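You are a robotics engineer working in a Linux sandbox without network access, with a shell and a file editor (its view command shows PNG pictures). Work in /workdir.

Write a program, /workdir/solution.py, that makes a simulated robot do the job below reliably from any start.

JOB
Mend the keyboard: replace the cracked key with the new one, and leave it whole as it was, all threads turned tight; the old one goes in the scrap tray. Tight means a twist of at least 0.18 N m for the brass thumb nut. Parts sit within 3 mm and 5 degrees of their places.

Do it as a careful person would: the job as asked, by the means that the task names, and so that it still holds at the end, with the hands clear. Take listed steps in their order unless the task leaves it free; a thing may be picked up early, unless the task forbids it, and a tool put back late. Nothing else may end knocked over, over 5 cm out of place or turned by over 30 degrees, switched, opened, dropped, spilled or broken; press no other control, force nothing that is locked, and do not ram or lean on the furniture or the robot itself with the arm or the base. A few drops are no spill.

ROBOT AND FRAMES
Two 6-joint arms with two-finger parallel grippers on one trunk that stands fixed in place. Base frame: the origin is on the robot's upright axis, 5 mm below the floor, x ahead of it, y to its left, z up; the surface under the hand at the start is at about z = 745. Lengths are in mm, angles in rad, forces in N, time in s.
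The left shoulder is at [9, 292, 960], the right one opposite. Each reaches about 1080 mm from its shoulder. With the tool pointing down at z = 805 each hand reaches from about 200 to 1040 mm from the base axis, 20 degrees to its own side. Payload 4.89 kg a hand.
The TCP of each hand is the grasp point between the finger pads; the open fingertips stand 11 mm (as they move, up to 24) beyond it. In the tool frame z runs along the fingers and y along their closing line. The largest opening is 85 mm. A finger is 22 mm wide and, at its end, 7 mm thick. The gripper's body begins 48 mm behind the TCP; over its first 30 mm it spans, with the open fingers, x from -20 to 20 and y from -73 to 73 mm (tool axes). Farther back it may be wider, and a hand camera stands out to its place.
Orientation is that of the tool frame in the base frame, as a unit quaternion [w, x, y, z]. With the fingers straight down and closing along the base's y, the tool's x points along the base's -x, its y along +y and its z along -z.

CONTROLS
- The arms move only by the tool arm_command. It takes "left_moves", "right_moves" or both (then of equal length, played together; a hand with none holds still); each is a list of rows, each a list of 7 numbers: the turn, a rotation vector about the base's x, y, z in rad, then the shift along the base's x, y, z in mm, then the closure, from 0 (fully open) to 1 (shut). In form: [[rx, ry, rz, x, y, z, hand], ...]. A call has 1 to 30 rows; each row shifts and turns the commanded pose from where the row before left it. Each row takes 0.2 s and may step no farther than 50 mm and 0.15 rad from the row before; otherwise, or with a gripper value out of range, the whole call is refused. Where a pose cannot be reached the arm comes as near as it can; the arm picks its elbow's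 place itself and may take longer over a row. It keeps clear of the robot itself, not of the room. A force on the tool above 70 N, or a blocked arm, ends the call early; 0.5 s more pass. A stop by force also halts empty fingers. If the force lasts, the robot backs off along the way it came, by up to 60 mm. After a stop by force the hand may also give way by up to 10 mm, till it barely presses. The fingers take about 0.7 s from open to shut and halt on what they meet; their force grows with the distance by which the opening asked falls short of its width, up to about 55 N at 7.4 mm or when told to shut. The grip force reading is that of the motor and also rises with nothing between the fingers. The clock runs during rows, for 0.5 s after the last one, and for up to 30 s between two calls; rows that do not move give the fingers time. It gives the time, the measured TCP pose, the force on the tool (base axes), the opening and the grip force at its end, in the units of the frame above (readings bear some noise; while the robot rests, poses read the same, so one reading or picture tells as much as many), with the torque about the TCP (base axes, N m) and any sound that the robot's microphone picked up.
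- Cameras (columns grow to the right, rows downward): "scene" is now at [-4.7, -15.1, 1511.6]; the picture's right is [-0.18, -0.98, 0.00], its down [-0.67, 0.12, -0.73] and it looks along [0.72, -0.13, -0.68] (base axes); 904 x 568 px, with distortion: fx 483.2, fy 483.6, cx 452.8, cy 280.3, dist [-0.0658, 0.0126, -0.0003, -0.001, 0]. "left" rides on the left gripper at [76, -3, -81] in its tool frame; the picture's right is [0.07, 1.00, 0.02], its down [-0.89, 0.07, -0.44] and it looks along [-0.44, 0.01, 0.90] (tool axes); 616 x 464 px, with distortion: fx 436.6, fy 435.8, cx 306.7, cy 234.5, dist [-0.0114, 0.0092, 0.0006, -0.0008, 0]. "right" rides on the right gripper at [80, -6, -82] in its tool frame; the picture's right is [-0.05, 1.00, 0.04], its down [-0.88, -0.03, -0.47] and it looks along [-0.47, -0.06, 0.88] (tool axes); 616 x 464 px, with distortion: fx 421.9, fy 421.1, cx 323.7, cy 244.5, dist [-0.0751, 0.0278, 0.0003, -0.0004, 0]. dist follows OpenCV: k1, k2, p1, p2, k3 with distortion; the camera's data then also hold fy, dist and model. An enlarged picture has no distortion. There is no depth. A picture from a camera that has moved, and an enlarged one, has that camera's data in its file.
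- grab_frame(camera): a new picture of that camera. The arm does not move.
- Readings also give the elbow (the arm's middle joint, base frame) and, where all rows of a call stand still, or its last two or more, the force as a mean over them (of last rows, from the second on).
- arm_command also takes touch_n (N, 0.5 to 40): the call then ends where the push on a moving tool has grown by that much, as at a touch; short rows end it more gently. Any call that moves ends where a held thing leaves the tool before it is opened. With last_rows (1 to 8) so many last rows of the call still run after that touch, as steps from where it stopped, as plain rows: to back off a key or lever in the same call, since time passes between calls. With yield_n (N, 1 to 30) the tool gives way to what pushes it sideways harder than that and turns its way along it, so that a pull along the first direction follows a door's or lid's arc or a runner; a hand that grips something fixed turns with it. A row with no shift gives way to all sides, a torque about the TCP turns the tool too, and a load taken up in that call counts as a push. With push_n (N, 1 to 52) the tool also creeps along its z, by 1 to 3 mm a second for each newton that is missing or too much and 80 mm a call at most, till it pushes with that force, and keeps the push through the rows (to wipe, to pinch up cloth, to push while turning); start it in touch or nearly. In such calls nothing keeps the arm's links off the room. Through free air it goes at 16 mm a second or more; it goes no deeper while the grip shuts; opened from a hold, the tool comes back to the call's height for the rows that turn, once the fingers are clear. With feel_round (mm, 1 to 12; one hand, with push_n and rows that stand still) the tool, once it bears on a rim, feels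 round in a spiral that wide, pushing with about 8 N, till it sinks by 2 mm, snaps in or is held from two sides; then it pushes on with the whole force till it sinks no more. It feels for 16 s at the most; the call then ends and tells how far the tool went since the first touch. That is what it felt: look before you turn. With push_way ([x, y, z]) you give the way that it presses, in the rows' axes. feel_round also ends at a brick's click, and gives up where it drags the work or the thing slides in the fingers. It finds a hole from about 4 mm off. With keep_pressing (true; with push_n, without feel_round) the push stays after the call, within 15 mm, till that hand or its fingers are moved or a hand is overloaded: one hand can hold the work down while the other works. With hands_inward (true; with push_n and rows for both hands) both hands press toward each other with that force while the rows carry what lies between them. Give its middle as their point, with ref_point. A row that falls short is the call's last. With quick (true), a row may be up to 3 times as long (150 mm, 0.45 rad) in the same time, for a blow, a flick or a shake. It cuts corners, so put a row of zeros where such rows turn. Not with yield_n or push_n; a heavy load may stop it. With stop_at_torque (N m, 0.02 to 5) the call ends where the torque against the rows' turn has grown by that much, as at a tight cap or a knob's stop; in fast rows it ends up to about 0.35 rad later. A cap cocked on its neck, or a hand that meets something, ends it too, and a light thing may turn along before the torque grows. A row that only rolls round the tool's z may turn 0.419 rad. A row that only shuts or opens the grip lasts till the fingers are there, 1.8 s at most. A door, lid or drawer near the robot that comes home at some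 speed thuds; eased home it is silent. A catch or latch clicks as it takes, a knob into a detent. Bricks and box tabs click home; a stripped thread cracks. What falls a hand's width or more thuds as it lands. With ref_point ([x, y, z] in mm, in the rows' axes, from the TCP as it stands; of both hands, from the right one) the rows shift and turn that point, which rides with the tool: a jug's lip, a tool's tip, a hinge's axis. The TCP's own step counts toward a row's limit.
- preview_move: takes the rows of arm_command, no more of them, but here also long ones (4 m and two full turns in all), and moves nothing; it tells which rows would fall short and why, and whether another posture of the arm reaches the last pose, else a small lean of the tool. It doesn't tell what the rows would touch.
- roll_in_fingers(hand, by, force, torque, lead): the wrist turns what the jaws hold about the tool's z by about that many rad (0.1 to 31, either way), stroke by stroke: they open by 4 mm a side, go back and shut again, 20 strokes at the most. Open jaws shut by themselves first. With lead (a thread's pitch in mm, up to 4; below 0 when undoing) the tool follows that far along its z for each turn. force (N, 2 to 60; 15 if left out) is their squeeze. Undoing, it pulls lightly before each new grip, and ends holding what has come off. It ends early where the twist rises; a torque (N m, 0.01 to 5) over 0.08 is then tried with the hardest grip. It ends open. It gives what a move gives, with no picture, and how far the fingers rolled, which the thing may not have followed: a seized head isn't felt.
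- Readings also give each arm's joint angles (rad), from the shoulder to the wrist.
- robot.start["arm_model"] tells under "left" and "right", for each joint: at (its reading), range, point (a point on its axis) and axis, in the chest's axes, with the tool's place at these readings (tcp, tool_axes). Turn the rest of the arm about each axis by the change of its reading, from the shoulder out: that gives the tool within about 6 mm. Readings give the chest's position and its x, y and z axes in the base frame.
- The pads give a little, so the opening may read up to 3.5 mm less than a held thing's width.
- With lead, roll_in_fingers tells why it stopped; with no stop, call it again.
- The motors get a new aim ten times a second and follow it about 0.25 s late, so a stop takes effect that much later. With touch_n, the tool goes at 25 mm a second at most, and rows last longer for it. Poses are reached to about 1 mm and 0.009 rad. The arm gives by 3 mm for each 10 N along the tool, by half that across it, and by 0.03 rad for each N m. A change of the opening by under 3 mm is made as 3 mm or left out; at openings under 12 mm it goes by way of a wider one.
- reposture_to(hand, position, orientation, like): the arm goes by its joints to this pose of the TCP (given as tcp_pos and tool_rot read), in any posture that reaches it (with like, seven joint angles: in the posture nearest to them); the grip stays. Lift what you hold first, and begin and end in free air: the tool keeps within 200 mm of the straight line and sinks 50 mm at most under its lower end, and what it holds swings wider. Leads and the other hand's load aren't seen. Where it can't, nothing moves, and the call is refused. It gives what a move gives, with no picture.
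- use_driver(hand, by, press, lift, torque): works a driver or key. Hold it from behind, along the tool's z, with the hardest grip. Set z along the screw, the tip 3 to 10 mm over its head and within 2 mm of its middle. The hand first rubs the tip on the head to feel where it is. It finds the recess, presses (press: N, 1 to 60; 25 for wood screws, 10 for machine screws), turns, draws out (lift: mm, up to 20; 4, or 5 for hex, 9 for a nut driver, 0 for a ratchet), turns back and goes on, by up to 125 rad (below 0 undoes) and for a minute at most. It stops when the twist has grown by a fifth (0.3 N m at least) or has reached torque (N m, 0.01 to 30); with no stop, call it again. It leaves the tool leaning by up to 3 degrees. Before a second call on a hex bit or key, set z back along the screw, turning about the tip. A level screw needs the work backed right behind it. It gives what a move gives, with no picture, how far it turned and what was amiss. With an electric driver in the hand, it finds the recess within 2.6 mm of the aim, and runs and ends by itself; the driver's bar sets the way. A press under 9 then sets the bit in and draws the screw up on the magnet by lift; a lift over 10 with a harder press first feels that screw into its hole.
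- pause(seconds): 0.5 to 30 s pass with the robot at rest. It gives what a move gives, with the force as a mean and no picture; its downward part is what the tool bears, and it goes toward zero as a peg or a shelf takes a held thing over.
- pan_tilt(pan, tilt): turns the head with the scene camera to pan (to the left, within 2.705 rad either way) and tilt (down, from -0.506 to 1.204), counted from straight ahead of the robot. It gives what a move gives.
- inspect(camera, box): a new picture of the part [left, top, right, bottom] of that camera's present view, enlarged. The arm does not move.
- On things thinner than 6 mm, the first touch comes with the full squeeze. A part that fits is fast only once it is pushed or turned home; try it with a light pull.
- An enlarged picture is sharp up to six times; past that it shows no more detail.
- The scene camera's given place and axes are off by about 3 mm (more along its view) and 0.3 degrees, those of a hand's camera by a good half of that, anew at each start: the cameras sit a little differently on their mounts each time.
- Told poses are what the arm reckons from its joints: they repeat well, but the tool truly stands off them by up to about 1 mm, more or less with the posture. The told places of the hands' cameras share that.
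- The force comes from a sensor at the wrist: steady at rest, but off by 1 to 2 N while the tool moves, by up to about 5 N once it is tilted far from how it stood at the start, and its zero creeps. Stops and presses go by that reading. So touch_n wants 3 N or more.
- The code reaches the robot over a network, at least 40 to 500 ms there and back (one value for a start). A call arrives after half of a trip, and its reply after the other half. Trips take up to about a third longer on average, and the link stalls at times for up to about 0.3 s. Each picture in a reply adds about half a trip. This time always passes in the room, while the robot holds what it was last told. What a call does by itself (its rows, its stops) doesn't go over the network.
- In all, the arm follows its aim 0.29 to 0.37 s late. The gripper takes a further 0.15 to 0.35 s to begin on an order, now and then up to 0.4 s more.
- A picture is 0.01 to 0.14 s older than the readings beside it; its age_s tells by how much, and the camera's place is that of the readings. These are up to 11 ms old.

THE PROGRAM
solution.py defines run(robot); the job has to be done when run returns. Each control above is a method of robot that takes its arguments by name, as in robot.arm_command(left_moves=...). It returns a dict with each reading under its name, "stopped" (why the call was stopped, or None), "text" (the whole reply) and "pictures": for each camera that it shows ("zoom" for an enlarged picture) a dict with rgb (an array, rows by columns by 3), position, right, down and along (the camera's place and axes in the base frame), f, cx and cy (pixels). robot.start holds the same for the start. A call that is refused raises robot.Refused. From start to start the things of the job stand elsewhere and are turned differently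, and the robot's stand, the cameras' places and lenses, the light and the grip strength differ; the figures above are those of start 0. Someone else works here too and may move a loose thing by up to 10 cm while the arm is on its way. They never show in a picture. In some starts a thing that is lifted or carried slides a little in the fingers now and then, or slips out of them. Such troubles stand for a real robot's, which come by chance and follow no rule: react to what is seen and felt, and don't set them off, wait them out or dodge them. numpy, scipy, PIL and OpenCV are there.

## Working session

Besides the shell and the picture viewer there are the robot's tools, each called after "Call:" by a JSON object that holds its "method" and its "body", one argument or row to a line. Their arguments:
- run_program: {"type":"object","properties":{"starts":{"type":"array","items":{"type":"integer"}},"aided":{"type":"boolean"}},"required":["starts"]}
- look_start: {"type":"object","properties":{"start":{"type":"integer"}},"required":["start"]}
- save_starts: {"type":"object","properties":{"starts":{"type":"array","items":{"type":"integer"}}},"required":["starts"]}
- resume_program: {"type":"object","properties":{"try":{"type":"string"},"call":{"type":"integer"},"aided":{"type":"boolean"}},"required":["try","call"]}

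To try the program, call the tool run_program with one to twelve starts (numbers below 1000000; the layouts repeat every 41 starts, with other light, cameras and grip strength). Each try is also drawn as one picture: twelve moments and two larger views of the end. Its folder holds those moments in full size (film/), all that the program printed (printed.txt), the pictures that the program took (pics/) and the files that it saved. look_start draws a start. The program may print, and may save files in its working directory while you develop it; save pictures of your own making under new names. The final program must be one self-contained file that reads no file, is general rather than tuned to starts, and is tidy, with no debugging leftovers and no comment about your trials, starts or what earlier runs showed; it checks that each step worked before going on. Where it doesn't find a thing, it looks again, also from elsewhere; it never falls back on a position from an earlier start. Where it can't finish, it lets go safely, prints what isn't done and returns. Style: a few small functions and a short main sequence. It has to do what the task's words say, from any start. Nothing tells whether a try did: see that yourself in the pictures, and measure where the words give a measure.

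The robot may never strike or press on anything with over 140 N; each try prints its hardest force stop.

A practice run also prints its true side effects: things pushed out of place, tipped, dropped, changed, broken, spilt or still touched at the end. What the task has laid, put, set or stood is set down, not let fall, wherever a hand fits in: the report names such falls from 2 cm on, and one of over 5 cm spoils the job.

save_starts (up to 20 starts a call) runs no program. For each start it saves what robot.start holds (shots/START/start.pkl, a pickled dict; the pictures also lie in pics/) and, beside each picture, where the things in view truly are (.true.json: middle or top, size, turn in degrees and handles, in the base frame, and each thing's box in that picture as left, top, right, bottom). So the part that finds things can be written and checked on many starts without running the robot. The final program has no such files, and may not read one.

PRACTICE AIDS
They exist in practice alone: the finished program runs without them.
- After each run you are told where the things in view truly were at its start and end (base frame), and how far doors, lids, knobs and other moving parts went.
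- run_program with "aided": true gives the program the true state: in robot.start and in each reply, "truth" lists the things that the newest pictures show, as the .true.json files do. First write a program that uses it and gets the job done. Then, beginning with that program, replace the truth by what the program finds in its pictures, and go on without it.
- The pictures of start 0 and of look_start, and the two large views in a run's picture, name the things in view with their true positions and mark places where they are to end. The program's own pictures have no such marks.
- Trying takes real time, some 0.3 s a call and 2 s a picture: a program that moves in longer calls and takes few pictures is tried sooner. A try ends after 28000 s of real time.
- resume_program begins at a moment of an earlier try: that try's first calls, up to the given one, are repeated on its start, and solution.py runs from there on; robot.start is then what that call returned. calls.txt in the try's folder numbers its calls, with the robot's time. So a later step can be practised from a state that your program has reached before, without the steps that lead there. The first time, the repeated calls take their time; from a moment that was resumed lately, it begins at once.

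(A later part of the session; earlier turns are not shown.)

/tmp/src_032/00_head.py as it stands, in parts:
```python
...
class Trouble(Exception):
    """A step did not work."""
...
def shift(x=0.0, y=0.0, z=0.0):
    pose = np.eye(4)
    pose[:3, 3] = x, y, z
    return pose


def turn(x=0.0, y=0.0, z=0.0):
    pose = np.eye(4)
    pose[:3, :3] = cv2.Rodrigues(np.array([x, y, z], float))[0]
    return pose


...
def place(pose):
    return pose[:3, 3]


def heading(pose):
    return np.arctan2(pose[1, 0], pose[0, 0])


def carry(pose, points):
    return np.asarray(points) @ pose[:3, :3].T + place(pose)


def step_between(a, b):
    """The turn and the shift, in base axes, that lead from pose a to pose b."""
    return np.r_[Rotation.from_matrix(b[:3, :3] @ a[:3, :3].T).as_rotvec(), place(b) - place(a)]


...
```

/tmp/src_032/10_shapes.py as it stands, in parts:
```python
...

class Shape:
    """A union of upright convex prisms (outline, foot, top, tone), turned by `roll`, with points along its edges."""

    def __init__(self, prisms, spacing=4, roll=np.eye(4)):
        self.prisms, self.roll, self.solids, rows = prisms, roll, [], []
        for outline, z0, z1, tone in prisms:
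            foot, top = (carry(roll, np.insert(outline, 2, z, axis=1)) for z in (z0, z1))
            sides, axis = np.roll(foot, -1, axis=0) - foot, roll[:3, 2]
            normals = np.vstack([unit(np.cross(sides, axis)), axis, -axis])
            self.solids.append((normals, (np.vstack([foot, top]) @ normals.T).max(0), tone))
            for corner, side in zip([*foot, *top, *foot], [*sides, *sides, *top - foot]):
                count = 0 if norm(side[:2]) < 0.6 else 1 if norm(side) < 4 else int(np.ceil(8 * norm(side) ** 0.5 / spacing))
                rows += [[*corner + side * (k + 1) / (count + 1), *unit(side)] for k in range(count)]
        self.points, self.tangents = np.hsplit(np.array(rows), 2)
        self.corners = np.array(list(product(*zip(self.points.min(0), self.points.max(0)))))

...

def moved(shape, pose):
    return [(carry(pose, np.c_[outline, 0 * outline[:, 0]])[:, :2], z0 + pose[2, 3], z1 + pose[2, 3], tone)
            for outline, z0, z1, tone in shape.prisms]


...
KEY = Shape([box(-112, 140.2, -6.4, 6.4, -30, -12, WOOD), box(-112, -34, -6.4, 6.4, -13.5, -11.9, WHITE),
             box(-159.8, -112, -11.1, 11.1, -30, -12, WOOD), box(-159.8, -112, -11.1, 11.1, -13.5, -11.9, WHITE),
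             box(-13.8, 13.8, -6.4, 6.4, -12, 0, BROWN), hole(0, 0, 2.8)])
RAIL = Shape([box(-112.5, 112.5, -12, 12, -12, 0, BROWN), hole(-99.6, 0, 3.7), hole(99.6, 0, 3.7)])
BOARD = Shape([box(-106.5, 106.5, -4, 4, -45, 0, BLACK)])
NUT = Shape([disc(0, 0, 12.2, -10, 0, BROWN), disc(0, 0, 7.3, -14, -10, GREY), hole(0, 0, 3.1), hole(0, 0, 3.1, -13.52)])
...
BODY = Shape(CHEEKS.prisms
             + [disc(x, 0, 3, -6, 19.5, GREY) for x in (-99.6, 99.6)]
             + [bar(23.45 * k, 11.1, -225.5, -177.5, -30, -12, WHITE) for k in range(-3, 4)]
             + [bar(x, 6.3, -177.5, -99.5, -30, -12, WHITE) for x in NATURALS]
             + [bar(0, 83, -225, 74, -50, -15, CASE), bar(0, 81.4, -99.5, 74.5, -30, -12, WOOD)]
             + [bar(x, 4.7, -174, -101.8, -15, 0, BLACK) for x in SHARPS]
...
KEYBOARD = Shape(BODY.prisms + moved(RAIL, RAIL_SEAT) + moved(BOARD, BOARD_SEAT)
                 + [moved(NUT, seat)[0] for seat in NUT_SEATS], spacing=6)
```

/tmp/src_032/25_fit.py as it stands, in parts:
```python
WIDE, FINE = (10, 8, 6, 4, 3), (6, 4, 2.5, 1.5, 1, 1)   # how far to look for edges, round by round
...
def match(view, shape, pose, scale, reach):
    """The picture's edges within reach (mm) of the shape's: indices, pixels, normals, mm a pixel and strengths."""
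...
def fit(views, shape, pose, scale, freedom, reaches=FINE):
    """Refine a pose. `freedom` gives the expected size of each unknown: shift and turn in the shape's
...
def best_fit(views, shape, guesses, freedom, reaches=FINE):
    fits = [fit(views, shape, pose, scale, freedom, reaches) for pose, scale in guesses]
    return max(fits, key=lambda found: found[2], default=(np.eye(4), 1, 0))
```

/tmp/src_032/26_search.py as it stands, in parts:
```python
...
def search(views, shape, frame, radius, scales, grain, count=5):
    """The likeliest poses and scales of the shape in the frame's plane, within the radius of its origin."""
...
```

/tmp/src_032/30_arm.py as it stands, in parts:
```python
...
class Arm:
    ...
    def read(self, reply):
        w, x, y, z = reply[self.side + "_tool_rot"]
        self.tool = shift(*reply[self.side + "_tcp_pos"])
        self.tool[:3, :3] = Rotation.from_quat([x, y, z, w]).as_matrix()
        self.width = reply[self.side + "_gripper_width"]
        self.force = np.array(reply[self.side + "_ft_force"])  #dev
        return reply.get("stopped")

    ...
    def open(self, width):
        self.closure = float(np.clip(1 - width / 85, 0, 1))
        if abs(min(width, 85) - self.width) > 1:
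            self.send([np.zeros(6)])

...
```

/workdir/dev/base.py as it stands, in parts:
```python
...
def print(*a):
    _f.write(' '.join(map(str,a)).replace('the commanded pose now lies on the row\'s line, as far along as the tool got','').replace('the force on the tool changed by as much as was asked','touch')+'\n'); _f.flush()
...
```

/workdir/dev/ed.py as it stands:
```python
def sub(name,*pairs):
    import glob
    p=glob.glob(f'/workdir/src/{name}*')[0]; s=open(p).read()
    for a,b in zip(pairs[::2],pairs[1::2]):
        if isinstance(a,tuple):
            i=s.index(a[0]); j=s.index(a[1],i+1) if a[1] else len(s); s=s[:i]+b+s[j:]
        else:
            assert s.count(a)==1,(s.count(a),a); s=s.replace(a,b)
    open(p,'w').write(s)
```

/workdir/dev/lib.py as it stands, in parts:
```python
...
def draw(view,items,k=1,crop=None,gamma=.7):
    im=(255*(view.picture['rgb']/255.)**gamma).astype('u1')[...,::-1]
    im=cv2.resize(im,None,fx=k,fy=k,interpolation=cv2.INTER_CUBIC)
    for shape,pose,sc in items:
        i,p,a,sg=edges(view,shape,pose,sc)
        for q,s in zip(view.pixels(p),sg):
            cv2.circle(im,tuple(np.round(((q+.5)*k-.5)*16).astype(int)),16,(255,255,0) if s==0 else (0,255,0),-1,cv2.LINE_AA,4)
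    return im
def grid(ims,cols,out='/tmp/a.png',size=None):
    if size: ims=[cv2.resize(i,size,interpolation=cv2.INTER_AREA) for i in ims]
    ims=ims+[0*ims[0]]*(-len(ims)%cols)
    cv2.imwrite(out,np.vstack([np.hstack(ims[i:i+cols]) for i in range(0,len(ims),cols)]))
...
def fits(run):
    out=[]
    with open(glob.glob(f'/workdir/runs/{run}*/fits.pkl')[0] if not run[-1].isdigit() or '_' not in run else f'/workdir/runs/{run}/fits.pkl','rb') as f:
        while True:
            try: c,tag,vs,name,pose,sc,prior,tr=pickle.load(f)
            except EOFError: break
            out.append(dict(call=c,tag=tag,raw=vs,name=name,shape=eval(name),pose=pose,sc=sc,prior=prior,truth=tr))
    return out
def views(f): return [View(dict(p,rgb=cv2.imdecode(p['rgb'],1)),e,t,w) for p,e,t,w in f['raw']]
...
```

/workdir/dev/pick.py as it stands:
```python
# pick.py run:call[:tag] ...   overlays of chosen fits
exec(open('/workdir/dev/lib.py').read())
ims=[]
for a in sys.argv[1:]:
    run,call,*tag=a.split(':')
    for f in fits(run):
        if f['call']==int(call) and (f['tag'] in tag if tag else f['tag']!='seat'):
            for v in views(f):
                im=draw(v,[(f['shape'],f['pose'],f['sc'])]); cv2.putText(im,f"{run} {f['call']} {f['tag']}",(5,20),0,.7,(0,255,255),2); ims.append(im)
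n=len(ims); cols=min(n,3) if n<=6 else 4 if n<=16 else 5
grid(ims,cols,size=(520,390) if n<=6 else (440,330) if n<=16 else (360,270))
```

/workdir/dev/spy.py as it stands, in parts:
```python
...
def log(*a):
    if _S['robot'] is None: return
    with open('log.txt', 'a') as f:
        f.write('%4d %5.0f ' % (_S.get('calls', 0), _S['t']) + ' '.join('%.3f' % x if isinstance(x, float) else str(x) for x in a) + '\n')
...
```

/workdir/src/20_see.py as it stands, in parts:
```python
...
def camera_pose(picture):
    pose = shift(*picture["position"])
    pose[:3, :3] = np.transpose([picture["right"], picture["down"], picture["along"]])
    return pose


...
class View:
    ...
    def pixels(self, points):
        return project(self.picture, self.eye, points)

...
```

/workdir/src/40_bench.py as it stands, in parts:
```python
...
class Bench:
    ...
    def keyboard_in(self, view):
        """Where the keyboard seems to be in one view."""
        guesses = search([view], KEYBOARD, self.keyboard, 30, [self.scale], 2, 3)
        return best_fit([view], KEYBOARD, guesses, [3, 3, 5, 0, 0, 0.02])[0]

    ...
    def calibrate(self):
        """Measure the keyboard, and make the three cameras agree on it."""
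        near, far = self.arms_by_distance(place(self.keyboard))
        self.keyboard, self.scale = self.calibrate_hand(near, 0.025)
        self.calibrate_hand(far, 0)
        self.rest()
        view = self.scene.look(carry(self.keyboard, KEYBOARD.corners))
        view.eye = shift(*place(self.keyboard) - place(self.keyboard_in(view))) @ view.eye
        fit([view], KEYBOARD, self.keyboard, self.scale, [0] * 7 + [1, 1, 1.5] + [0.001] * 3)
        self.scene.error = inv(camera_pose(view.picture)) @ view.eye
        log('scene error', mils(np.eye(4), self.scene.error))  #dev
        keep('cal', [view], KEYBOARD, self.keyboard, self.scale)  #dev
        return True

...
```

View /tmp/a.png

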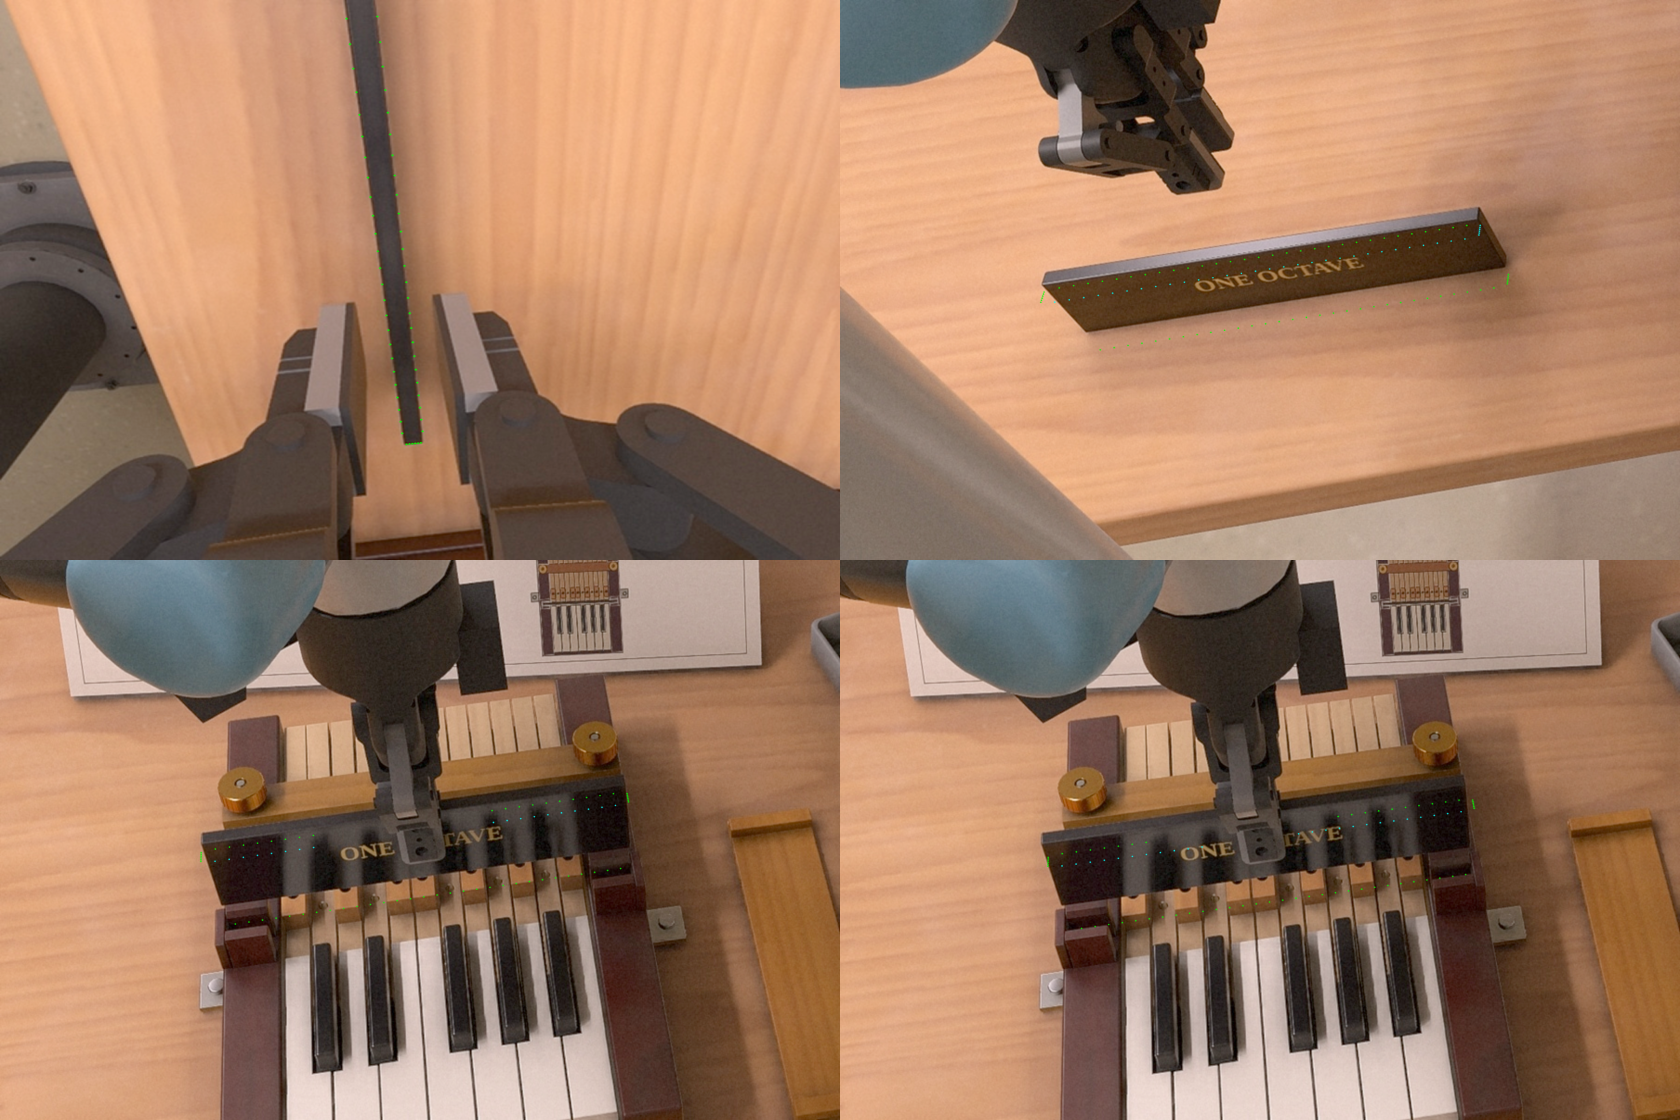

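```bash
cd /workdir && grep -E 'scene|calibrate' runs/035_start300/log.txt | cut -c1-160; grep -h 'scene error' runs/0{22,28,29,30,31,35}_*/log.txt | cut -c24-90 | paste - - ; grep confirm runs/035_start300/log.txt | awk '{printf "%s:%s:%s ",$4,$5,$7}'; cat > /tmp/t2.py <<'E'
exec(open('/workdir/dev/lib.py').read())
ims=[]
for d in sorted(glob.glob('/workdir/runs/0[23]*/fits.pkl')):
    run=d.split('/')[-2]
    if run[:3] not in('022','028','029','030','031','035'): continue
    C=[f for f in fits(run) if f['tag']=='cal']; f=C[-1]; v=views(f)[0]; kb,sc=f['pose'],f['sc']
    q=fit([v],KEYBOARD,kb,sc,[0]*7+[.01]*3,(1,))[2]
    if run=='035_start300': ims.append(draw(v,[(KEYBOARD,kb,sc)],k=2))
    v.eye=camera_pose(v.picture)
    if run=='035_start300': ims.append(draw(v,[(KEYBOARD,kb,sc)],k=2))
    G=search([v],KEYBOARD,kb,30,[sc],2,3); out=[]
    for g,_ in G+[(kb,0)]:
        p,_,qq=fit([v],KEYBOARD,g,sc,[3,3,5,0,0,.02]); out.append('%s>%s %.2f'%(place(inv(kb)@g).round().astype(int)[:2],place(inv(kb)@p).round().astype(int),qq))
    print(run,'%.2f'%q,*out,flush=True)
grid(ims,2,size=(900,600))
E
echo; python3 /tmp/t2.py
```

```text
   8    10 scene keyboard [685.  194.2 804.8] -1.373 0.977 0.506
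  20    45 calibrate left 6 [696.7 192.2 794.3] -1.377 0.997 0.571 [-1.6  2.3  0.3  2.2  0.9  0.4]
  33    84 calibrate right 6 [696.2 192.  793.9] -1.380 0.997 0.556 [-2.   0.6 -0.3  1.   2.   0.5]
  35    91 scene error [ 0.1  0.1 -0.2  2.9 -8.8  5.9]
[ 0.6 -0.2 -1.5 -3.3 -2.2 -6.2]	[ 0.7 -0.2 -1.1  3.1  1.4 -7.3]
[ 0.4 -0.1 -0.7  5.4  3.3  3.6]	[ 0.9 -0.4 -2.9  3.8  0.9 -8.5]
[ 0.5 -0.4  0.1 -1.8  1.   5.4]	[ 0.6 -0.3 -0.  -2.   1.8  3.8]
[ 0.5 -0.3 -2.  -2.3  5.1  0.4]	[ 0.6  0.1 -1.4  4.8  3.5  6.2]
[ 0.2  0.1 -0.2 -0.3 -0.6  5.1]	[-0.5 -0.5 -0.3  2.6 -0.8  5.3]
[-0.3  0.3 -0.2 -3.5 -3.4  5.5]	[-0.2 -0.  -0.4  2.   3.   2.3]
[-0.7 -1.  -3.1  0.5 -6.8  0.1]	[ 0.2  0.1  0.2  2.6  2.6 -2.5]
[-0.5 -0.  -0.6  9.1 -0.2 -4. ]	[0.3 0.7 1.7 3.1 2.8 9.2]
[ 0.6 -0.2 -0.7  5.6 -2.  -7.3]	[-0.7 -0.3 -2.  -4.5 -4.3  0.6]
[-0.9 -0.5 -2.3 -7.5 -0.2  4.6]	[0.2 0.2 2.9 3.6 0.6 0.5]
[ 0.2  0.1 -0.3  5.4  0.9 -5.8]	[-0.1 -0.  -0.4  3.  -2.4 -7.4]
[-0.5 -0.9 -0.7 -0.4  2.2  4.2]	[ 0.3 -0.1 -0.4 -0.9  6.9  1.8]
[0.2 0.1 0.5 1.5 3.  4.9]	[ 0.2 -0.   0.4  8.   1.  10.6]
[ 0.1  0.2  2.1  0.9  2.5 -0.4]	[-0.2 -0.5 -0.6  2.9 -0.  -4. ]
[ 0.2 -0.1 -0.3 -0.1  6.9 -2.3]	[ 0.2 -0.   0.4  7.9  1.  11.3]
[-0.1 -0.   0.3  4.3  2.9 -8.5]	[-0.2 -0.5 -0.6  2.9  0.1 -3.7]
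[-0.3 -0.1  0.6 -2.   2.2 -1.3]	[  0.7   0.2  -1.5  -4.8  -0.2 -11.4]
[ 0.1  0.1 -0.2  2.9 -8.8  5.9]	[ 0.   0.2 -2.2  1.   4.5  3.4]
[-0.8 -1.3 -2.4  1.   1.6  5.5]	[-0.1 -0.  -0.1  2.2 -3.2  0.5]
[-0.  -0.1  2.5 -1.3  1.3 -4.6]	[-0.5 -0.5 -1.4  9.  -2.4  3.5]
[ 0.2  0.   0.2 -7.9  0.2 -1.1]	
2:name:0.350 2:name:0.230 1:name:0.840 2:thumb:0.430 2:thumb:0.520 2:thumb:0.480 2:thumb:0.520 2:stop:0.240 1:stop:0.450 2:stop:0.330 2:cracked:0.550 2:scrap:0.320 2:cracked:0.390 2:scrap:0.300 2:new:0.400 2:new:0.470 2:new:0.560 2:stop:0.300 2:stop:0.350 2:stop:0.360 2:thumb:0.530 2:thumb:0.420 2:thumb:0.450 2:thumb:0.530 2:thumb:0.460 2:thumb:0.500 2:name:0.100 1:name:0.830 2:name:0.330 2:name:0.280 2:name:0.470 
022_start10 0.50 [ 4 -2]>[ 4  2 -7] 0.50 [ 8 18]>[ 5 22 -4] 0.07 [20 -8]>[17 -6  0] 0.17 [0 0]>[ 4  2 -7] 0.50
022_start11 0.52 [-2  2]>[-3  5 -6] 0.52 [ 0 12]>[-2 14 -4] 0.15 [ 4 22]>[-1 25 -3] 0.10 [0 0]>[-3  5 -6] 0.52
022_start12 0.52 [-4  6]>[-5  2  4] 0.53 [-6 16]>[-5 11  4] 0.19 [26  6]>[23  2  2] 0.29 [0 0]>[-5  2  4] 0.52
022_start13 0.54 [-2  2]>[-2  6 -7] 0.54 [-2 10]>[-2 11 -4] 0.15 [-2 26]>[-2 29 -4] 0.09 [0 0]>[-2  6 -7] 0.54
022_start2 0.49 [2 0]>[ 1 -3  4] 0.49 [ 2 10]>[2 6 6] 0.17 [ 2 30]>[ 2 26  6] 0.06 [0 0]>[ 1 -3  4] 0.49
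022_start5 0.52 [2 0]>[ 2 -2  3] 0.53 [ 2 10]>[2 9 5] 0.16 [ 2 24]>[ 2 20  5] 0.13 [0 0]>[ 2 -2  3] 0.53
022_start6 0.52 [2 8]>[4 3 3] 0.53 [ 4 18]>[ 4 16  4] 0.15 [ 6 30]>[ 5 27  4] 0.07 [0 0]>[4 3 3] 0.53
022_start8 0.48 [-8  4]>[-4 -2  6] 0.50 [10  4]>[8 4 1] 0.15 [-20   8]>[-19   6  -1] 0.16 [0 0]>[ 0 -2  6] 0.20
028_start14 0.54 [2 0]>[ 1 -3  4] 0.54 [18 -4]>[17 -5  2] 0.17 [-12   2]>[ 1 -4  4] 0.52 [0 0]>[ 1 -3  4] 0.54
028_start15 0.56 [2 0]>[2 4 3] 0.55 [-28   0]>[-28   5   5] 0.28 [30  0]>[31  3  3] 0.27 [0 0]>[2 4 3] 0.55
028_start17 0.63 [-2  4]>[-2  6  1] 0.63 [24  4]>[24  6  1] 0.32 [-30   4]>[-28   6   1] 0.36 [0 0]>[-2  6  1] 0.63
028_start18 0.48 [ 2 -4]>[2 0 4] 0.48 [ 2 18]>[ 2 20  3] 0.15 [30 -4]>[32 -5  1] 0.21 [0 0]>[2 0 4] 0.47
028_start19 0.51 [ 0 10]>[ 0  5 -4] 0.51 [-28  10]>[-28  11   1] 0.25 [30 10]>[29  7 -2] 0.28 [0 0]>[ 0 -7 -4] 0.09
028_start7 0.54 [-4  4]>[-4  3  0] 0.54 [-2 28]>[-1 27  2] 0.08 [18 -4]>[17 -4  0] 0.16 [0 0]>[-4  2  0] 0.53
029_start41 0.60 [10  0]>[ 9 -3 -2] 0.60 [10 26]>[11 23 -2] 0.16 [-20   0]>[-20   1   1] 0.28 [0 0]>[-3  1  1] 0.19
029_start42 0.51 [ 0 -6]>[4 3 8] 0.52 [28 -6]>[31  0  5] 0.24 [-28  -6]>[-23   1   7] 0.31 [0 0]>[5 3 8] 0.53
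029_start43 0.50 [-4  0]>[-4  4 -7] 0.50 [-4  8]>[-4 10 -6] 0.18 [-4 16]>[-4 17 -6] 0.08 [0 0]>[-4  4 -7] 0.50
029_start44 0.57 [-4  6]>[-4  3 -3] 0.55 [28  6]>[27  7  1] 0.28 [-2 30]>[-2 29 -2] 0.13 [0 0]>[-4  3 -3] 0.55
029_start45 0.53 [-10   0]>[-7  4  3] 0.52 [20  0]>[21  4  3] 0.26 [4 2]>[2 4 2] 0.16 [0 0]>[3 6 5] 0.14
029_start46 0.50 [-4  4]>[-4  1  0] 0.51 [-4 26]>[-5 23  2] 0.13 [ -4 -10]>[ -4 -11   1] 0.19 [0 0]>[-4  1  0] 0.51
029_start47 0.50 [-4  2]>[-5  5 -4] 0.49 [-4 12]>[-5 17 -3] 0.15 [-4 -6]>[-4 -1  0] 0.35 [0 0]>[-5  5 -4] 0.49
029_start49 0.57 [ 0 -2]>[-3  1 -7] 0.56 [28  2]>[28  2 -6] 0.21 [ 4 20]>[ 1 20 -2] 0.06 [0 0]>[-3  2 -7] 0.57
030_start50 0.58 [-2 -4]>[-1  0  4] 0.55 [-2 22]>[-2 22  1] 0.15 [30 -6]>[29 -2  3] 0.23 [0 0]>[-1  1  5] 0.56
030_start51 0.48 [ 0 10]>[1 5 5] 0.47 [ 2 18]>[ 1 14  6] 0.18 [-28  10]>[-26   5   4] 0.29 [0 0]>[ 1 -6  8] 0.28
030_start52 0.49 [-4  4]>[-2 -1  5] 0.50 [ 0 14]>[-1  9  6] 0.17 [ 0 28]>[-1 22  4] 0.11 [0 0]>[-2 -1  5] 0.49
030_start53 0.51 [-10   4]>[-9 -2  9] 0.52 [-10  14]>[-9  7  9] 0.17 [-10  -6]>[ -9 -13  11] 0.24 [0 0]>[ 3 -2  8] 0.20
030_start54 0.52 [0 4]>[-1  2  1] 0.54 [ 0 12]>[-1 14  2] 0.17 [ 0 28]>[-1 26  2] 0.10 [0 0]>[-1  2  1] 0.54
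030_start57 0.52 [4 0]>[ 3 -2 -2] 0.53 [ 4 26]>[ 3 25 -3] 0.14 [-26   2]>[-27   3   2] 0.27 [0 0]>[ 3 -2 -2] 0.52
031_start51 0.47 [0 8]>[0 7 2] 0.47 [ 4 20]>[ 0 16  3] 0.20 [ 4 26]>[ 1 25  3] 0.08 [0 0]>[ 1 -3  4] 0.28
031_start53 0.52 [-10   4]>[-9 -3  9] 0.52 [-10  14]>[-9  7  9] 0.18 [18  6]>[19 -1  6] 0.26 [0 0]>[ 3 -2  8] 0.20
031_start55 0.56 [-4  2]>[-7  5 -5] 0.56 [28  4]>[25  5 -5] 0.26 [-28   4]>[-33   5  -6] 0.28 [0 0]>[-7  5 -5] 0.56
031_start57 0.52 [4 0]>[ 3 -2 -2] 0.52 [ 4 26]>[ 4 24 -4] 0.14 [-28   0]>[-27   3   2] 0.27 [0 0]>[ 3 -2 -2] 0.52
031_start58 0.54 [-4 -4]>[-3 -2  1] 0.57 [24 -4]>[24 -2  2] 0.28 [-30  -4]>[-28  -2   2] 0.35 [0 0]>[-2 -2  1] 0.58
035_start21 0.44 [6 2]>[ 4  7 -9] 0.42 [30 -6]>[27 -3 -3] 0.13 [24 -2]>[23 -2 -1] 0.15 [0 0]>[ -3   7 -10] 0.15
035_start300 0.20 [-4  8]>[-5  7 -1] 0.13 [-4 26]>[-5 26 -1] 0.10 [-2 -8]>[ -5 -10  -1] 0.19 [0 0]>[-5  3 -3] 0.47
035_start301 0.52 [-2  8]>[-1  1  6] 0.57 [30  8]>[31  2  4] 0.24 [ 2 16]>[ 3 10  8] 0.13 [0 0]>[-1  1  6] 0.57
035_start302 0.57 [-2 -4]>[0 2 5] 0.56 [28 -4]>[30  2  5] 0.24 [ 0 24]>[ 1 24  1] 0.14 [0 0]>[0 2 5] 0.56
035_start303 0.49 [2 4]>[ 2  3 -2] 0.49 [ 2 30]>[ 2 29 -2] 0.13 [-28   4]>[-28   4   0] 0.24 [0 0]>[ 2  2 -2] 0.49
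035_start62 0.42 [-2  2]>[-1  4 -3] 0.47 [22 -2]>[22 -1 -1] 0.14 [ 2 22]>[ 1 25 -1] 0.06 [0 0]>[-1  4 -3] 0.47
035_start63 0.51 [6 4]>[8 6 1] 0.51 [-24   4]>[-22  12   8] 0.25 [10 30]>[ 8 27 -2] 0.17 [0 0]>[3 7 2] 0.08
035_start65 0.51 [8 2]>[ 7  2 -1] 0.51 [12 14]>[ 9 12  0] 0.13 [24  0]>[23 -2  3] 0.16 [0 0]>[ 0  2 -1] 0.17
```

View /tmp/a.png

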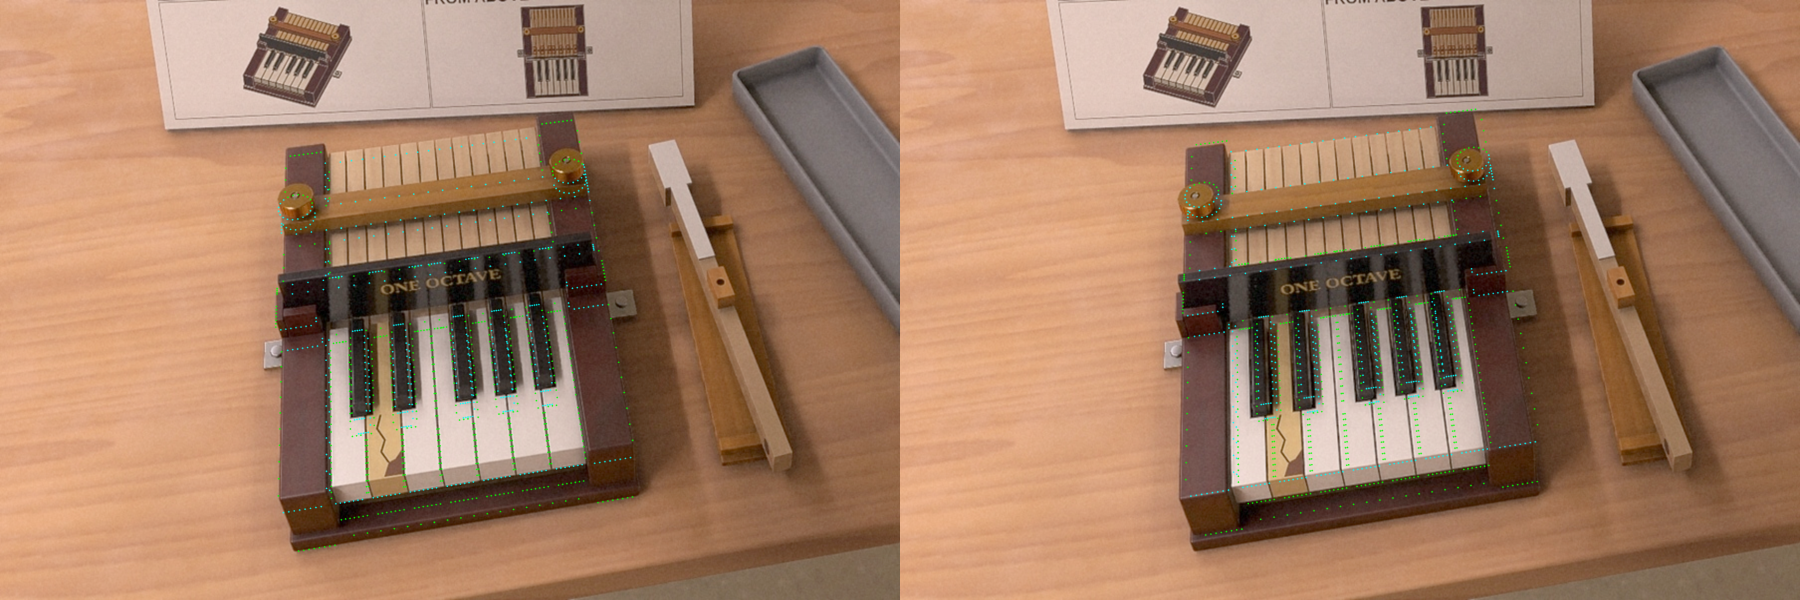

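```bash
cd /workdir && grep -h ' calibrate ' runs/0{22,28,29,30,31,35}_*/log.txt | sed -E 's/.*\] [-0-9.]+ [0-9.]+ ([0-9.]+) .*/\1/' | sort -n | head -5 | tr '\n' ' '; echo; python3 - <<'E'
import glob,re,collections
D=collections.defaultdict(list)
for f in sorted(glob.glob('/workdir/runs/0[23]*/log.txt')):
    if f.split('/')[-2][:3] not in('022','028','029','030','031','035'): continue
    L=[]
    for l in open(f):
        w=l.split()
        if len(w)<3: continue
        if w[2]=='grip': L=[]
        if w[2]=='lower': L.append('%.0f'%float(w[3]))
        if w[2]=='mounted': D[w[3]].append('>'.join(L))
for k in D: print(k,*D[k])
E
python3 - <<'E'
exec(open('/workdir/dev/ed.py').read())
sub('40','''        guesses = search([view], KEYBOARD, self.keyboard, 30, [self.scale], 2, 3)
''','''        found = search([view], KEYBOARD, self.keyboard, 30, [self.scale], 2, 3)
        guesses = [(pose @ shift(y=y), scale) for (pose, scale), y in product(found, (0, -5, 5, -10, 10))]
''','''        fit([view], KEYBOARD, self.keyboard, self.scale, [0] * 7 + [1, 1, 1.5] + [0.001] * 3)
''','''        if fit([view], KEYBOARD, self.keyboard, self.scale, [0] * 7 + [1, 1, 1.5] + [0.001] * 3)[2] < 0.3:
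            raise Trouble("the cameras do not agree on the keyboard")
''')
E
cat > /tmp/t6.py <<'E'
exec(open('/workdir/dev/lib.py').read())
ENTRY=dict(BOARD=22,RAIL=13,KEY=26,NUT=14)
for run in sys.argv[1:]:
    F=fits(run); kb=[f for f in F if f['tag']=='cal'][0]['pose']
    calls=[int(l.split()[0]) for l in open(f'/workdir/runs/{run}/log.txt') if ' mounted ' in l]
    out=[]
    for f in F:
        if f['tag']=='seat': seen=f['pose']
        if f['tag']=='conf' and f['call'] in calls and len(f['raw'])==2 and f['name']!='NUT':
            vs=views(f); e=ENTRY[f['name']]
            if run=='035_start300':
                vs[1].eye=shift(*carry(turn(z=heading(kb)),[0,-13,2]))@vs[1].eye; fit(vs[1:],BODY,seen,f['sc'],[0]*7+[1.5,1.5],FINE[1:])
            H=[np.eye(4)]+[shift(z=z)@turn(y=k*z/100) for z in (5,10) for k in(-1,0,1)]
            R=[fit(vs,f['shape'],f['prior']@h,f['sc'],[3,3,2,.02,.02,.02]) for h in H]
            off=lambda p:np.any(abs(step_between(np.eye(4),inv(seen@inv(kb)@f['prior'])@p))>[.08,.04,.04,2.5,2.5,3.5])
            a=max([0]+[q for p,_,q in R if not off(p)]); b=max([0]+[q for p,_,q in R if off(p)])
            out.append('%s %.2f/%.2f%s'%(f['name'][0],a,b,' !!' if b>a else ''))
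    print(run,*out,flush=True)
E
ls runs | grep -E '^0(22|28|29|30|31|35)_' | OMP_NUM_THREADS=1 timeout 550 xargs -P 2 -n 5 python3 /tmp/t6.py | sort
```

```text
0.462 0.475 0.478 0.486 0.491 
new 4 7 5 4 4 26>17>9 4 9 5 6 4 28>24>7 7 4 5 5 25>4 3 17>9 4 5 4 5 6 22>2 4 4 5 18>2 7 4 4 24>6 5 24>6
stop 4 4 4 4 4 4 4 4 4 5 4 5 29>4 31>5 32>7 4 4 4 4 27>5 30>4 5 4 31>4 4 25>4 2 4 4 5 28>4 4 6
thumb 15>7 10 17>11 11 16>10 10 10 12 11 11 10 16>7 9 11 10 10 12 11 17>12 8 9 16>10 17>10 18>10 9 9 16>10 10 10 16>8 13 12 15>9 16>9 10 10 12 11 12 18>12 10 10 12 12 12 11 17>10 10 17>10 10 12 11 18>11 18>11 11 10 17>10 10 10 10
name 21>4 20>4 16>4 4 23>4 5 5 24>5 3 3 22>4 3 22>4 20>3 15>4 3 4 18>5 22>20>4 23>22>22>4 4 21>3 20>3 21>3 18>5 17>15>15>14>15>13>12>11 19>2 3 3 22>3 4 4
022_start10 K 0.73/0.26 R 0.65/0.37 B 0.52/0.31
022_start11 K 0.71/0.28 R 0.66/0.31 B 0.62/0.34
022_start12 K 0.71/0.34 R 0.49/0.31
022_start13 K 0.73/0.32 R 0.51/0.35 B 0.72/0.51
022_start2 K 0.77/0.13 R 0.57/0.33 B 0.65/0.47
022_start5 K 0.78/0.33 R 0.53/0.29 B 0.76/0.50
022_start6 K 0.69/0.29 R 0.46/0.27 B 0.68/0.42
022_start8 K 0.59/0.38 R 0.58/0.28 B 0.56/0.32
028_start14 K 0.66/0.31 R 0.61/0.28 B 0.59/0.43
028_start15 K 0.73/0.38 R 0.51/0.35 B 0.52/0.28
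028_start17
028_start18 K 0.65/0.43 R 0.41/0.34 B 0.64/0.45
028_start19 K 0.65/0.32 R 0.48/0.27 B 0.32/0.31
028_start7 K 0.66/0.30 R 0.60/0.32 B 0.50/0.30
029_start41 K 0.69/0.22 R 0.59/0.35 B 0.65/0.27
029_start42 K 0.67/0.24 R 0.59/0.27 B 0.46/0.33
029_start43 K 0.74/0.17 R 0.53/0.22 B 0.60/0.53
029_start44
029_start45 K 0.54/0.29 R 0.61/0.32 B 0.59/0.29
029_start46 K 0.73/0.34 R 0.52/0.31 B 0.00/0.49 !! B 0.00/0.49 !! B 0.47/0.48 !! B 0.46/0.47 !!
029_start47
029_start49 K 0.67/0.30 R 0.52/0.33 B 0.58/0.36
030_start50 K 0.69/0.26 R 0.43/0.23 B 0.65/0.44
030_start51 K 0.55/0.20
030_start52
030_start53
030_start54 K 0.73/0.23
030_start57 K 0.69/0.40 R 0.49/0.30
031_start51 K 0.56/0.18 R 0.75/0.35 B 0.61/0.34
031_start53 K 0.71/0.34 R 0.42/0.28 B 0.65/0.50
031_start55
031_start57 K 0.71/0.39 R 0.52/0.23
031_start58 K 0.68/0.22 R 0.56/0.30
035_start21 K 0.49/0.34 R 0.60/0.31 B 0.48/0.42
035_start300 K 0.70/0.12 R 0.54/0.31 B 0.43/0.64 !!
035_start301 K 0.58/0.34 R 0.53/0.33 B 0.64/0.30
035_start302 K 0.69/0.43 R 0.49/0.31 B 0.55/0.27
035_start303 K 0.64/0.43 R 0.41/0.27 B 0.63/0.39
035_start62 K 0.52/0.27 R 0.68/0.29 B 0.53/0.32
035_start63 K 0.64/0.25 R 0.44/0.29 B 0.54/0.41
035_start65 K 0.72/0.32 R 0.69/0.30 B 0.52/0.32
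```

```bash
cd /workdir && grep -E 'name board|lower' runs/029_start46/log.txt | tail -34 | grep -E 'mounted|lower|bring' | cut -c1-130; grep -B2 'mounted name' runs/029_start46/log.txt | grep -v mounted | cut -c1-140; python3 dev/pick.py $(grep 'mounted name' runs/029_start46/log.txt | sed -n '1p;4p' | awk '{print "029_start46:"$1}') $(grep 'mounted name' runs/028_start19/log.txt | awk '{print "028_start19:"$1}')
```

```text
 308  1523 lower 4.300 [ 0.3 -0.5  0.8] 7.900
 312  1527 mounted name board [32.5  1.   4.7 -2.5  1.1 -2.6]
 312  1527 == bring name board left lean [-0. -0.  0.] to [  0.  -95.7  39.9]
 316  1535 lower 0.200 [-0.5 -0.9  0.3] 16.400
 323  1549 lower 17.500 [ 0.7 -0.4 -0.7] 7.900
 326  1559 lower 4.800 [0.5 0.  1.9] 7.900
 330  1563 mounted name board [30.6  0.6  0.3 -2.5  0.9 -2.6]
 330  1563 == bring name board left lean [-0. -0.  0.] to [  0.  -95.7  39.9]
 334  1571 lower -0.200 [-0.4 -0.7  0.5] 16.400
 341  1584 lower 22.100 [ 0.1 -0.8 -0.1] 7.900
 344  1594 lower 20.500 [-0.1 -0.6  1.5] 7.900
 347  1605 lower 3.800 [-0.5 -0.1  2.8] 7.900
 351  1609 mounted name board [31.6  1.8  5.3 -2.5  1.  -2.7]
 351  1609 == bring name board left lean [-0. -0.  0.] to [  0.  -95.7  39.9]
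 355  1617 lower 0.500 [-0.2 -0.5  0.1] 16.400
 363  1631 lower 22.700 [-0.1 -0.9 -0.3] 7.900
 366  1641 lower 22.200 [-0.4 -0.6  0.6] 7.900
 369  1651 lower 21.700 [ 0.1 -0.4  2.6] 7.900
 372  1663 lower 3.900 [-0.1 -0.1  0.6] 7.900
 376  1667 mounted name board [30.6  3.1  1.9 -2.5  0.7 -2.6]
 312  1527 look [ 0.   0.   2.5  0.1 -0.2  0.3] [ 0.  -0.2  0. ]
 312  1527 confirm 2 name board 0.460 moved [32.5  1.1  7.3 -2.4  0.8 -2.3] ERR [-3.9  0.5 -2.1] tilt 0
--
 330  1563 look [ 0.   0.   2.6 -0.  -0.3  0.2] [-0.1  0.   0. ]
 330  1563 confirm 2 name board 0.480 moved [30.6  0.7  2.9 -2.6  0.6 -2.4] ERR [-4.   0.2 -2.2] tilt 0
--
 351  1609 look [ 0.   0.   2.5  0.1 -0.4  0.4] [ 0. -0.  0.]
 351  1609 confirm 2 name board 0.470 moved [31.6  1.9  7.8 -2.4  0.6 -2.3] ERR [-4.8  0.5 -2.1] tilt 0
--
 376  1667 look [ 0.   0.   2.6  0.1 -0.5  0.3] [0.1 0.  0. ]
 376  1667 confirm 2 name board 0.460 moved [30.6  3.2  4.6 -2.4  0.2 -2.3] ERR [-4.6  1.  -2.1] tilt 0
```

View /tmp/a.png

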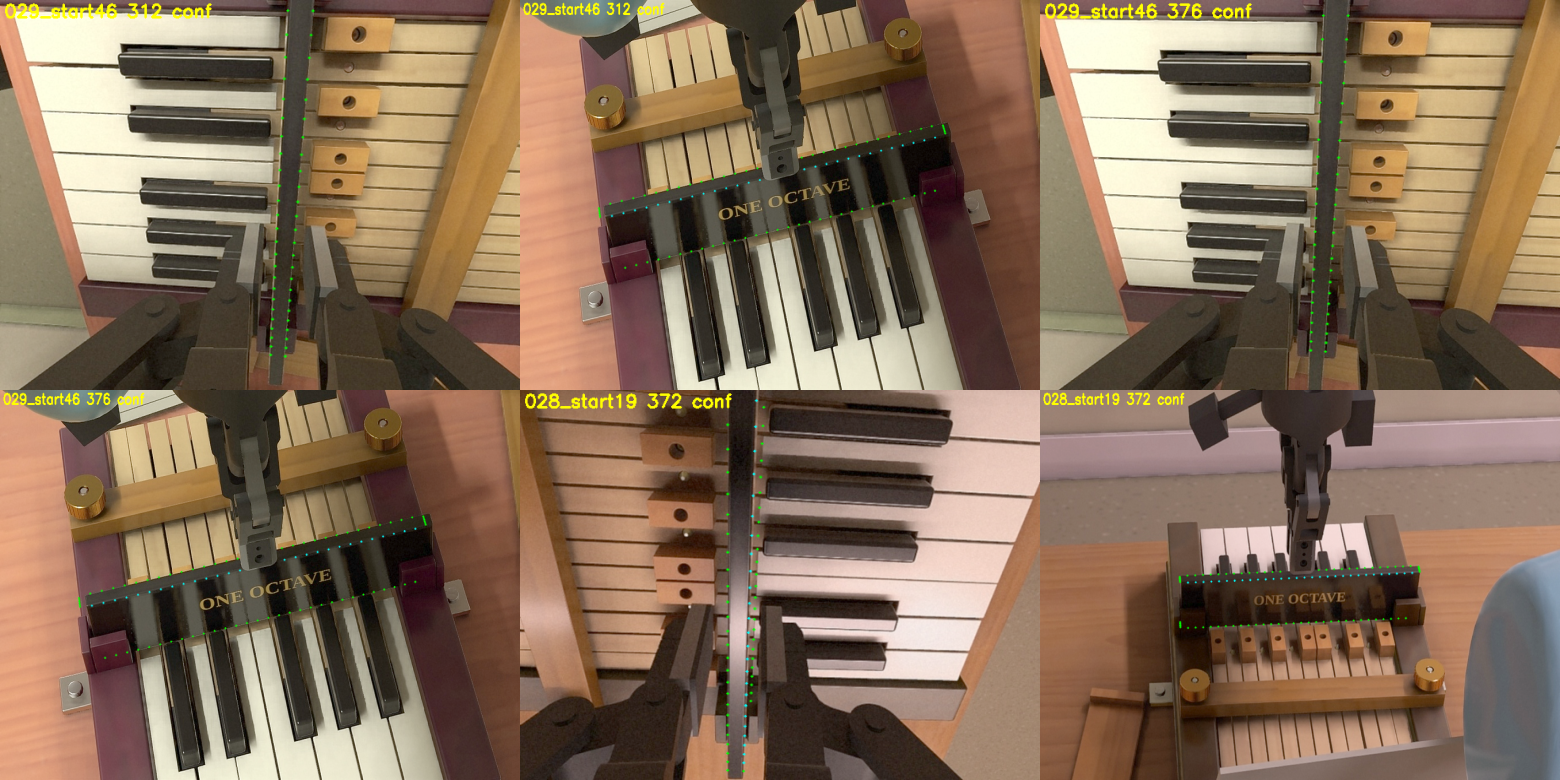

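```bash
cd /workdir && cat > /tmp/t7.py <<'E'
exec(open('/workdir/dev/lib.py').read())
import inspect
src=open('/workdir/src/10_shapes.py').read()
src=src[src.index('class Shape'):src.index('def moved')].replace('class Shape','class Shape2').replace('0 if norm(side[:2]) < 0.6 else','0 if norm(side[:2]) < 0.6 and norm(side) < 44.5 else')
exec(src)
B2=Shape2(BOARD.prisms)
for run in sys.argv[1:]:
    F=fits(run); kb=[f for f in F if f['tag']=='cal'][0]['pose']
    out=[]
    for f in F:
        if f['tag']=='seat': seen=f['pose']
        if f['tag']=='conf' and len(f['raw'])==2 and f['name']=='BOARD' and f['call']>60 and abs(place(inv(kb)@f['prior'])[0])<20 and len(out)<2:
            vs=views(f); held=place(inv(kb)@f['prior'])[2]>55
            if run=='035_start300':
                vs[1].eye=shift(*carry(turn(z=heading(kb)),[0,-13,2]))@vs[1].eye; fit(vs[1:],BODY,seen,f['sc'],[0]*7+[1.5,1.5],FINE[1:])
            t=[t for t in f['truth'] if 'name' in t['name']]
            if not t: continue
            H=[shift(*s) for s in product((0,-4,4),[0],(0,-4))] if held else [np.eye(4)]+[shift(z=z)@turn(y=k*z/100) for z in (5,10) for k in(-1,0,1)]
            o='H' if held else 'M'
            for S in BOARD,B2:
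                p,_,q=best_fit(vs,S,[(f['prior']@h,f['sc']) for h in H],[2,.7,3,.003,.05,.005] if held else [3,3,2,.02,.02,.02])
                e=(carry(p,f['sc']*S.corners.mean(0))-t[0]['centre'])@p[:3,:3]
                o+=' %.2f %4.1f %4.1f |'%(q,e[0],e[2])
            if held:
                i,px,n,g,w=match(vs[1],B2,p,f['sc'],3); P=B2.points[i]; r=lambda Q:((px-vs[1].pixels(carry(p,f['sc']*Q)))*n).sum(1)
                d=r(P)/(r(P)-r(P+[1,0,0])+1e-9); ver=abs(B2.tangents[i,2])>.9
                o+=' ends %4.1f %4.1f '%tuple(np.median(d[ver&(P[:,0]*s>0)&(w>.3)]) for s in(-1,1))
            out.append(o)
    if out: print('%-13s'%run,*out,flush=True)
E
ls runs | grep -E '^0(22|28|29|30|31|35)_' | OMP_NUM_THREADS=1 timeout 550 xargs -P 2 -n 5 python3 /tmp/t7.py 2>/dev/null| sort
```

```text
022_start10   H 0.59 -0.0  0.8 | 0.57 -0.2  0.4 | ends  0.0 -0.7  M 0.52  0.2  0.6 | 0.52 -0.6 -1.1 |
022_start11   H 0.61 -0.1  0.8 | 0.60 -0.0  0.8 | ends -0.0 -1.2  M 0.62 -0.4 -1.3 | 0.52 -0.2 -1.3 |
022_start13   H 0.59  0.3  1.6 | 0.58  0.6  1.7 | ends  0.0  0.0  M 0.72  1.0 -1.4 | 0.59  0.8 -1.3 |
022_start2    H 0.54  0.6 -0.2 | 0.58 -0.3  0.3 | ends  0.2 -0.0  M 0.65  0.3 -1.0 | 0.58  0.2 -0.9 |
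022_start5    H 0.54  0.5  1.4 | 0.70 -0.2  1.2 | ends  0.1  0.0  M 0.76  0.5 -0.5 | 0.71  0.2 -0.4 |
022_start6    H 0.58 -0.0  1.8 | 0.60  0.0  1.8 | ends  0.2 -0.3  M 0.68 -1.0 -0.1 | 0.53 -1.0  0.7 |
022_start8    H 0.80  0.3  1.1 | 0.81  0.2  1.1 | ends  0.0 -0.1  M 0.56  0.2  1.3 | 0.55 -0.1  1.0 |
028_start14   M 0.56 -0.7 -1.4 | 0.59 -0.4 -1.6 | H 0.70  0.7  1.2 | 0.70  0.5  1.3 | ends -0.0 -0.0 
028_start15   M 0.44 -2.4  6.2 | 0.45 -0.6 -1.1 | M 0.48 -1.8  0.1 | 0.46 -0.7 -1.1 |
028_start18   H 0.56 -0.0 -0.2 | 0.55  0.5 -0.2 | ends  0.0 -0.6  M 0.64 -0.9 -1.0 | 0.54 -0.8  1.0 |
028_start19   H 0.50  0.1 -0.6 | 0.51 -0.0 -0.6 | ends  1.4 -0.1  M 0.32  1.3  0.1 | 0.42 -0.0 -0.3 |
028_start7    H 0.57 -0.3  0.2 | 0.59 -0.2  0.1 | ends  0.1 -0.9  M 0.50  0.2 -0.4 | 0.54  0.3 -0.4 |
029_start41   H 0.54 -1.2  0.7 | 0.54 -1.3  0.7 | ends  1.0 -0.0  M 0.65 -1.0  0.9 | 0.63 -1.0  0.9 |
029_start42   H 0.50 -0.1 -0.1 | 0.52 -0.7 -0.3 | ends  0.9 -0.3  M 0.46  0.2  0.0 | 0.44  0.3  0.0 |
029_start43   H 0.62  0.8  1.1 | 0.63  0.9  1.1 | ends  0.1 -0.0  M 0.60  0.7 -0.7 | 0.60  0.6 -0.6 |
029_start45   H 0.53  0.4  0.1 | 0.64  0.2 -0.1 | ends  0.2 -1.3  M 0.59  0.4 -0.2 | 0.48  0.4 -0.2 |
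029_start46   M 0.66 -1.5 -0.5 | 0.66 -1.5 -0.5 | M 0.78 -1.1  0.1 | 0.78 -1.1  0.1 |
029_start49   H 0.59  0.4  0.8 | 0.60 -0.1  0.6 | ends -0.0 -1.0  M 0.58 -0.1 -0.5 | 0.48 -1.0 -0.9 |
030_start50   H 0.57 -0.3 -1.2 | 0.54 -1.1 -1.2 | ends  0.9 -0.0  M 0.65 -0.3  0.2 | 0.53 -0.2  0.2 |
031_start51   H 0.65 -0.7 -0.7 | 0.65 -0.7 -0.8 | ends  0.0 -1.2  M 0.61  0.3  0.5 | 0.54 -0.2 -1.1 |
031_start53   H 0.61  0.7  0.3 | 0.62  0.0  0.5 | ends  0.0  0.0  M 0.65  0.5  0.9 | 0.62 -0.4  1.0 |
035_start21   H 0.62 -0.9  2.4 | 0.61 -0.9  2.3 | ends  0.0 -1.7  M 0.48 -0.6  0.8 | 0.49 -0.6  0.8 |
035_start300  H 0.51  0.3 -0.7 | 0.52  0.2 -0.7 | ends  0.0 -0.1  H 0.39  3.5 -2.6 | 0.42  3.8 -1.9 | ends  0.8  0.2 
035_start301  H 0.71  0.5 -2.1 | 0.72  0.6 -2.1 | ends -0.0 -0.0  M 0.64  0.3 -2.4 | 0.53  0.4 -2.4 |
035_start302  H 0.55  0.3 -0.8 | 0.54  0.4 -0.9 | ends  0.7 -0.0  M 0.55 -0.0 -2.0 | 0.55  0.0 -1.9 |
035_start303  H 0.59  0.4 -2.2 | 0.59  0.3 -2.2 | ends  0.2 -0.4  M 0.63 -0.0 -1.5 | 0.54  0.1 -1.5 |
035_start62   H 0.62 -2.0 -0.3 | 0.63 -1.9 -0.2 | ends -0.1 -1.3  M 0.53 -1.7 -0.4 | 0.49 -1.8 -0.8 |
035_start63   H 0.56  0.4 -0.3 | 0.54  0.6 -0.4 | ends  0.1 -0.8  M 0.54  0.6  0.1 | 0.45  0.7  0.5 |
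035_start65   H 0.58 -0.5 -0.5 | 0.60 -0.5 -0.6 | ends  0.0 -1.2  M 0.52 -1.6 -0.6 | 0.45 -0.9 -0.4 |
```

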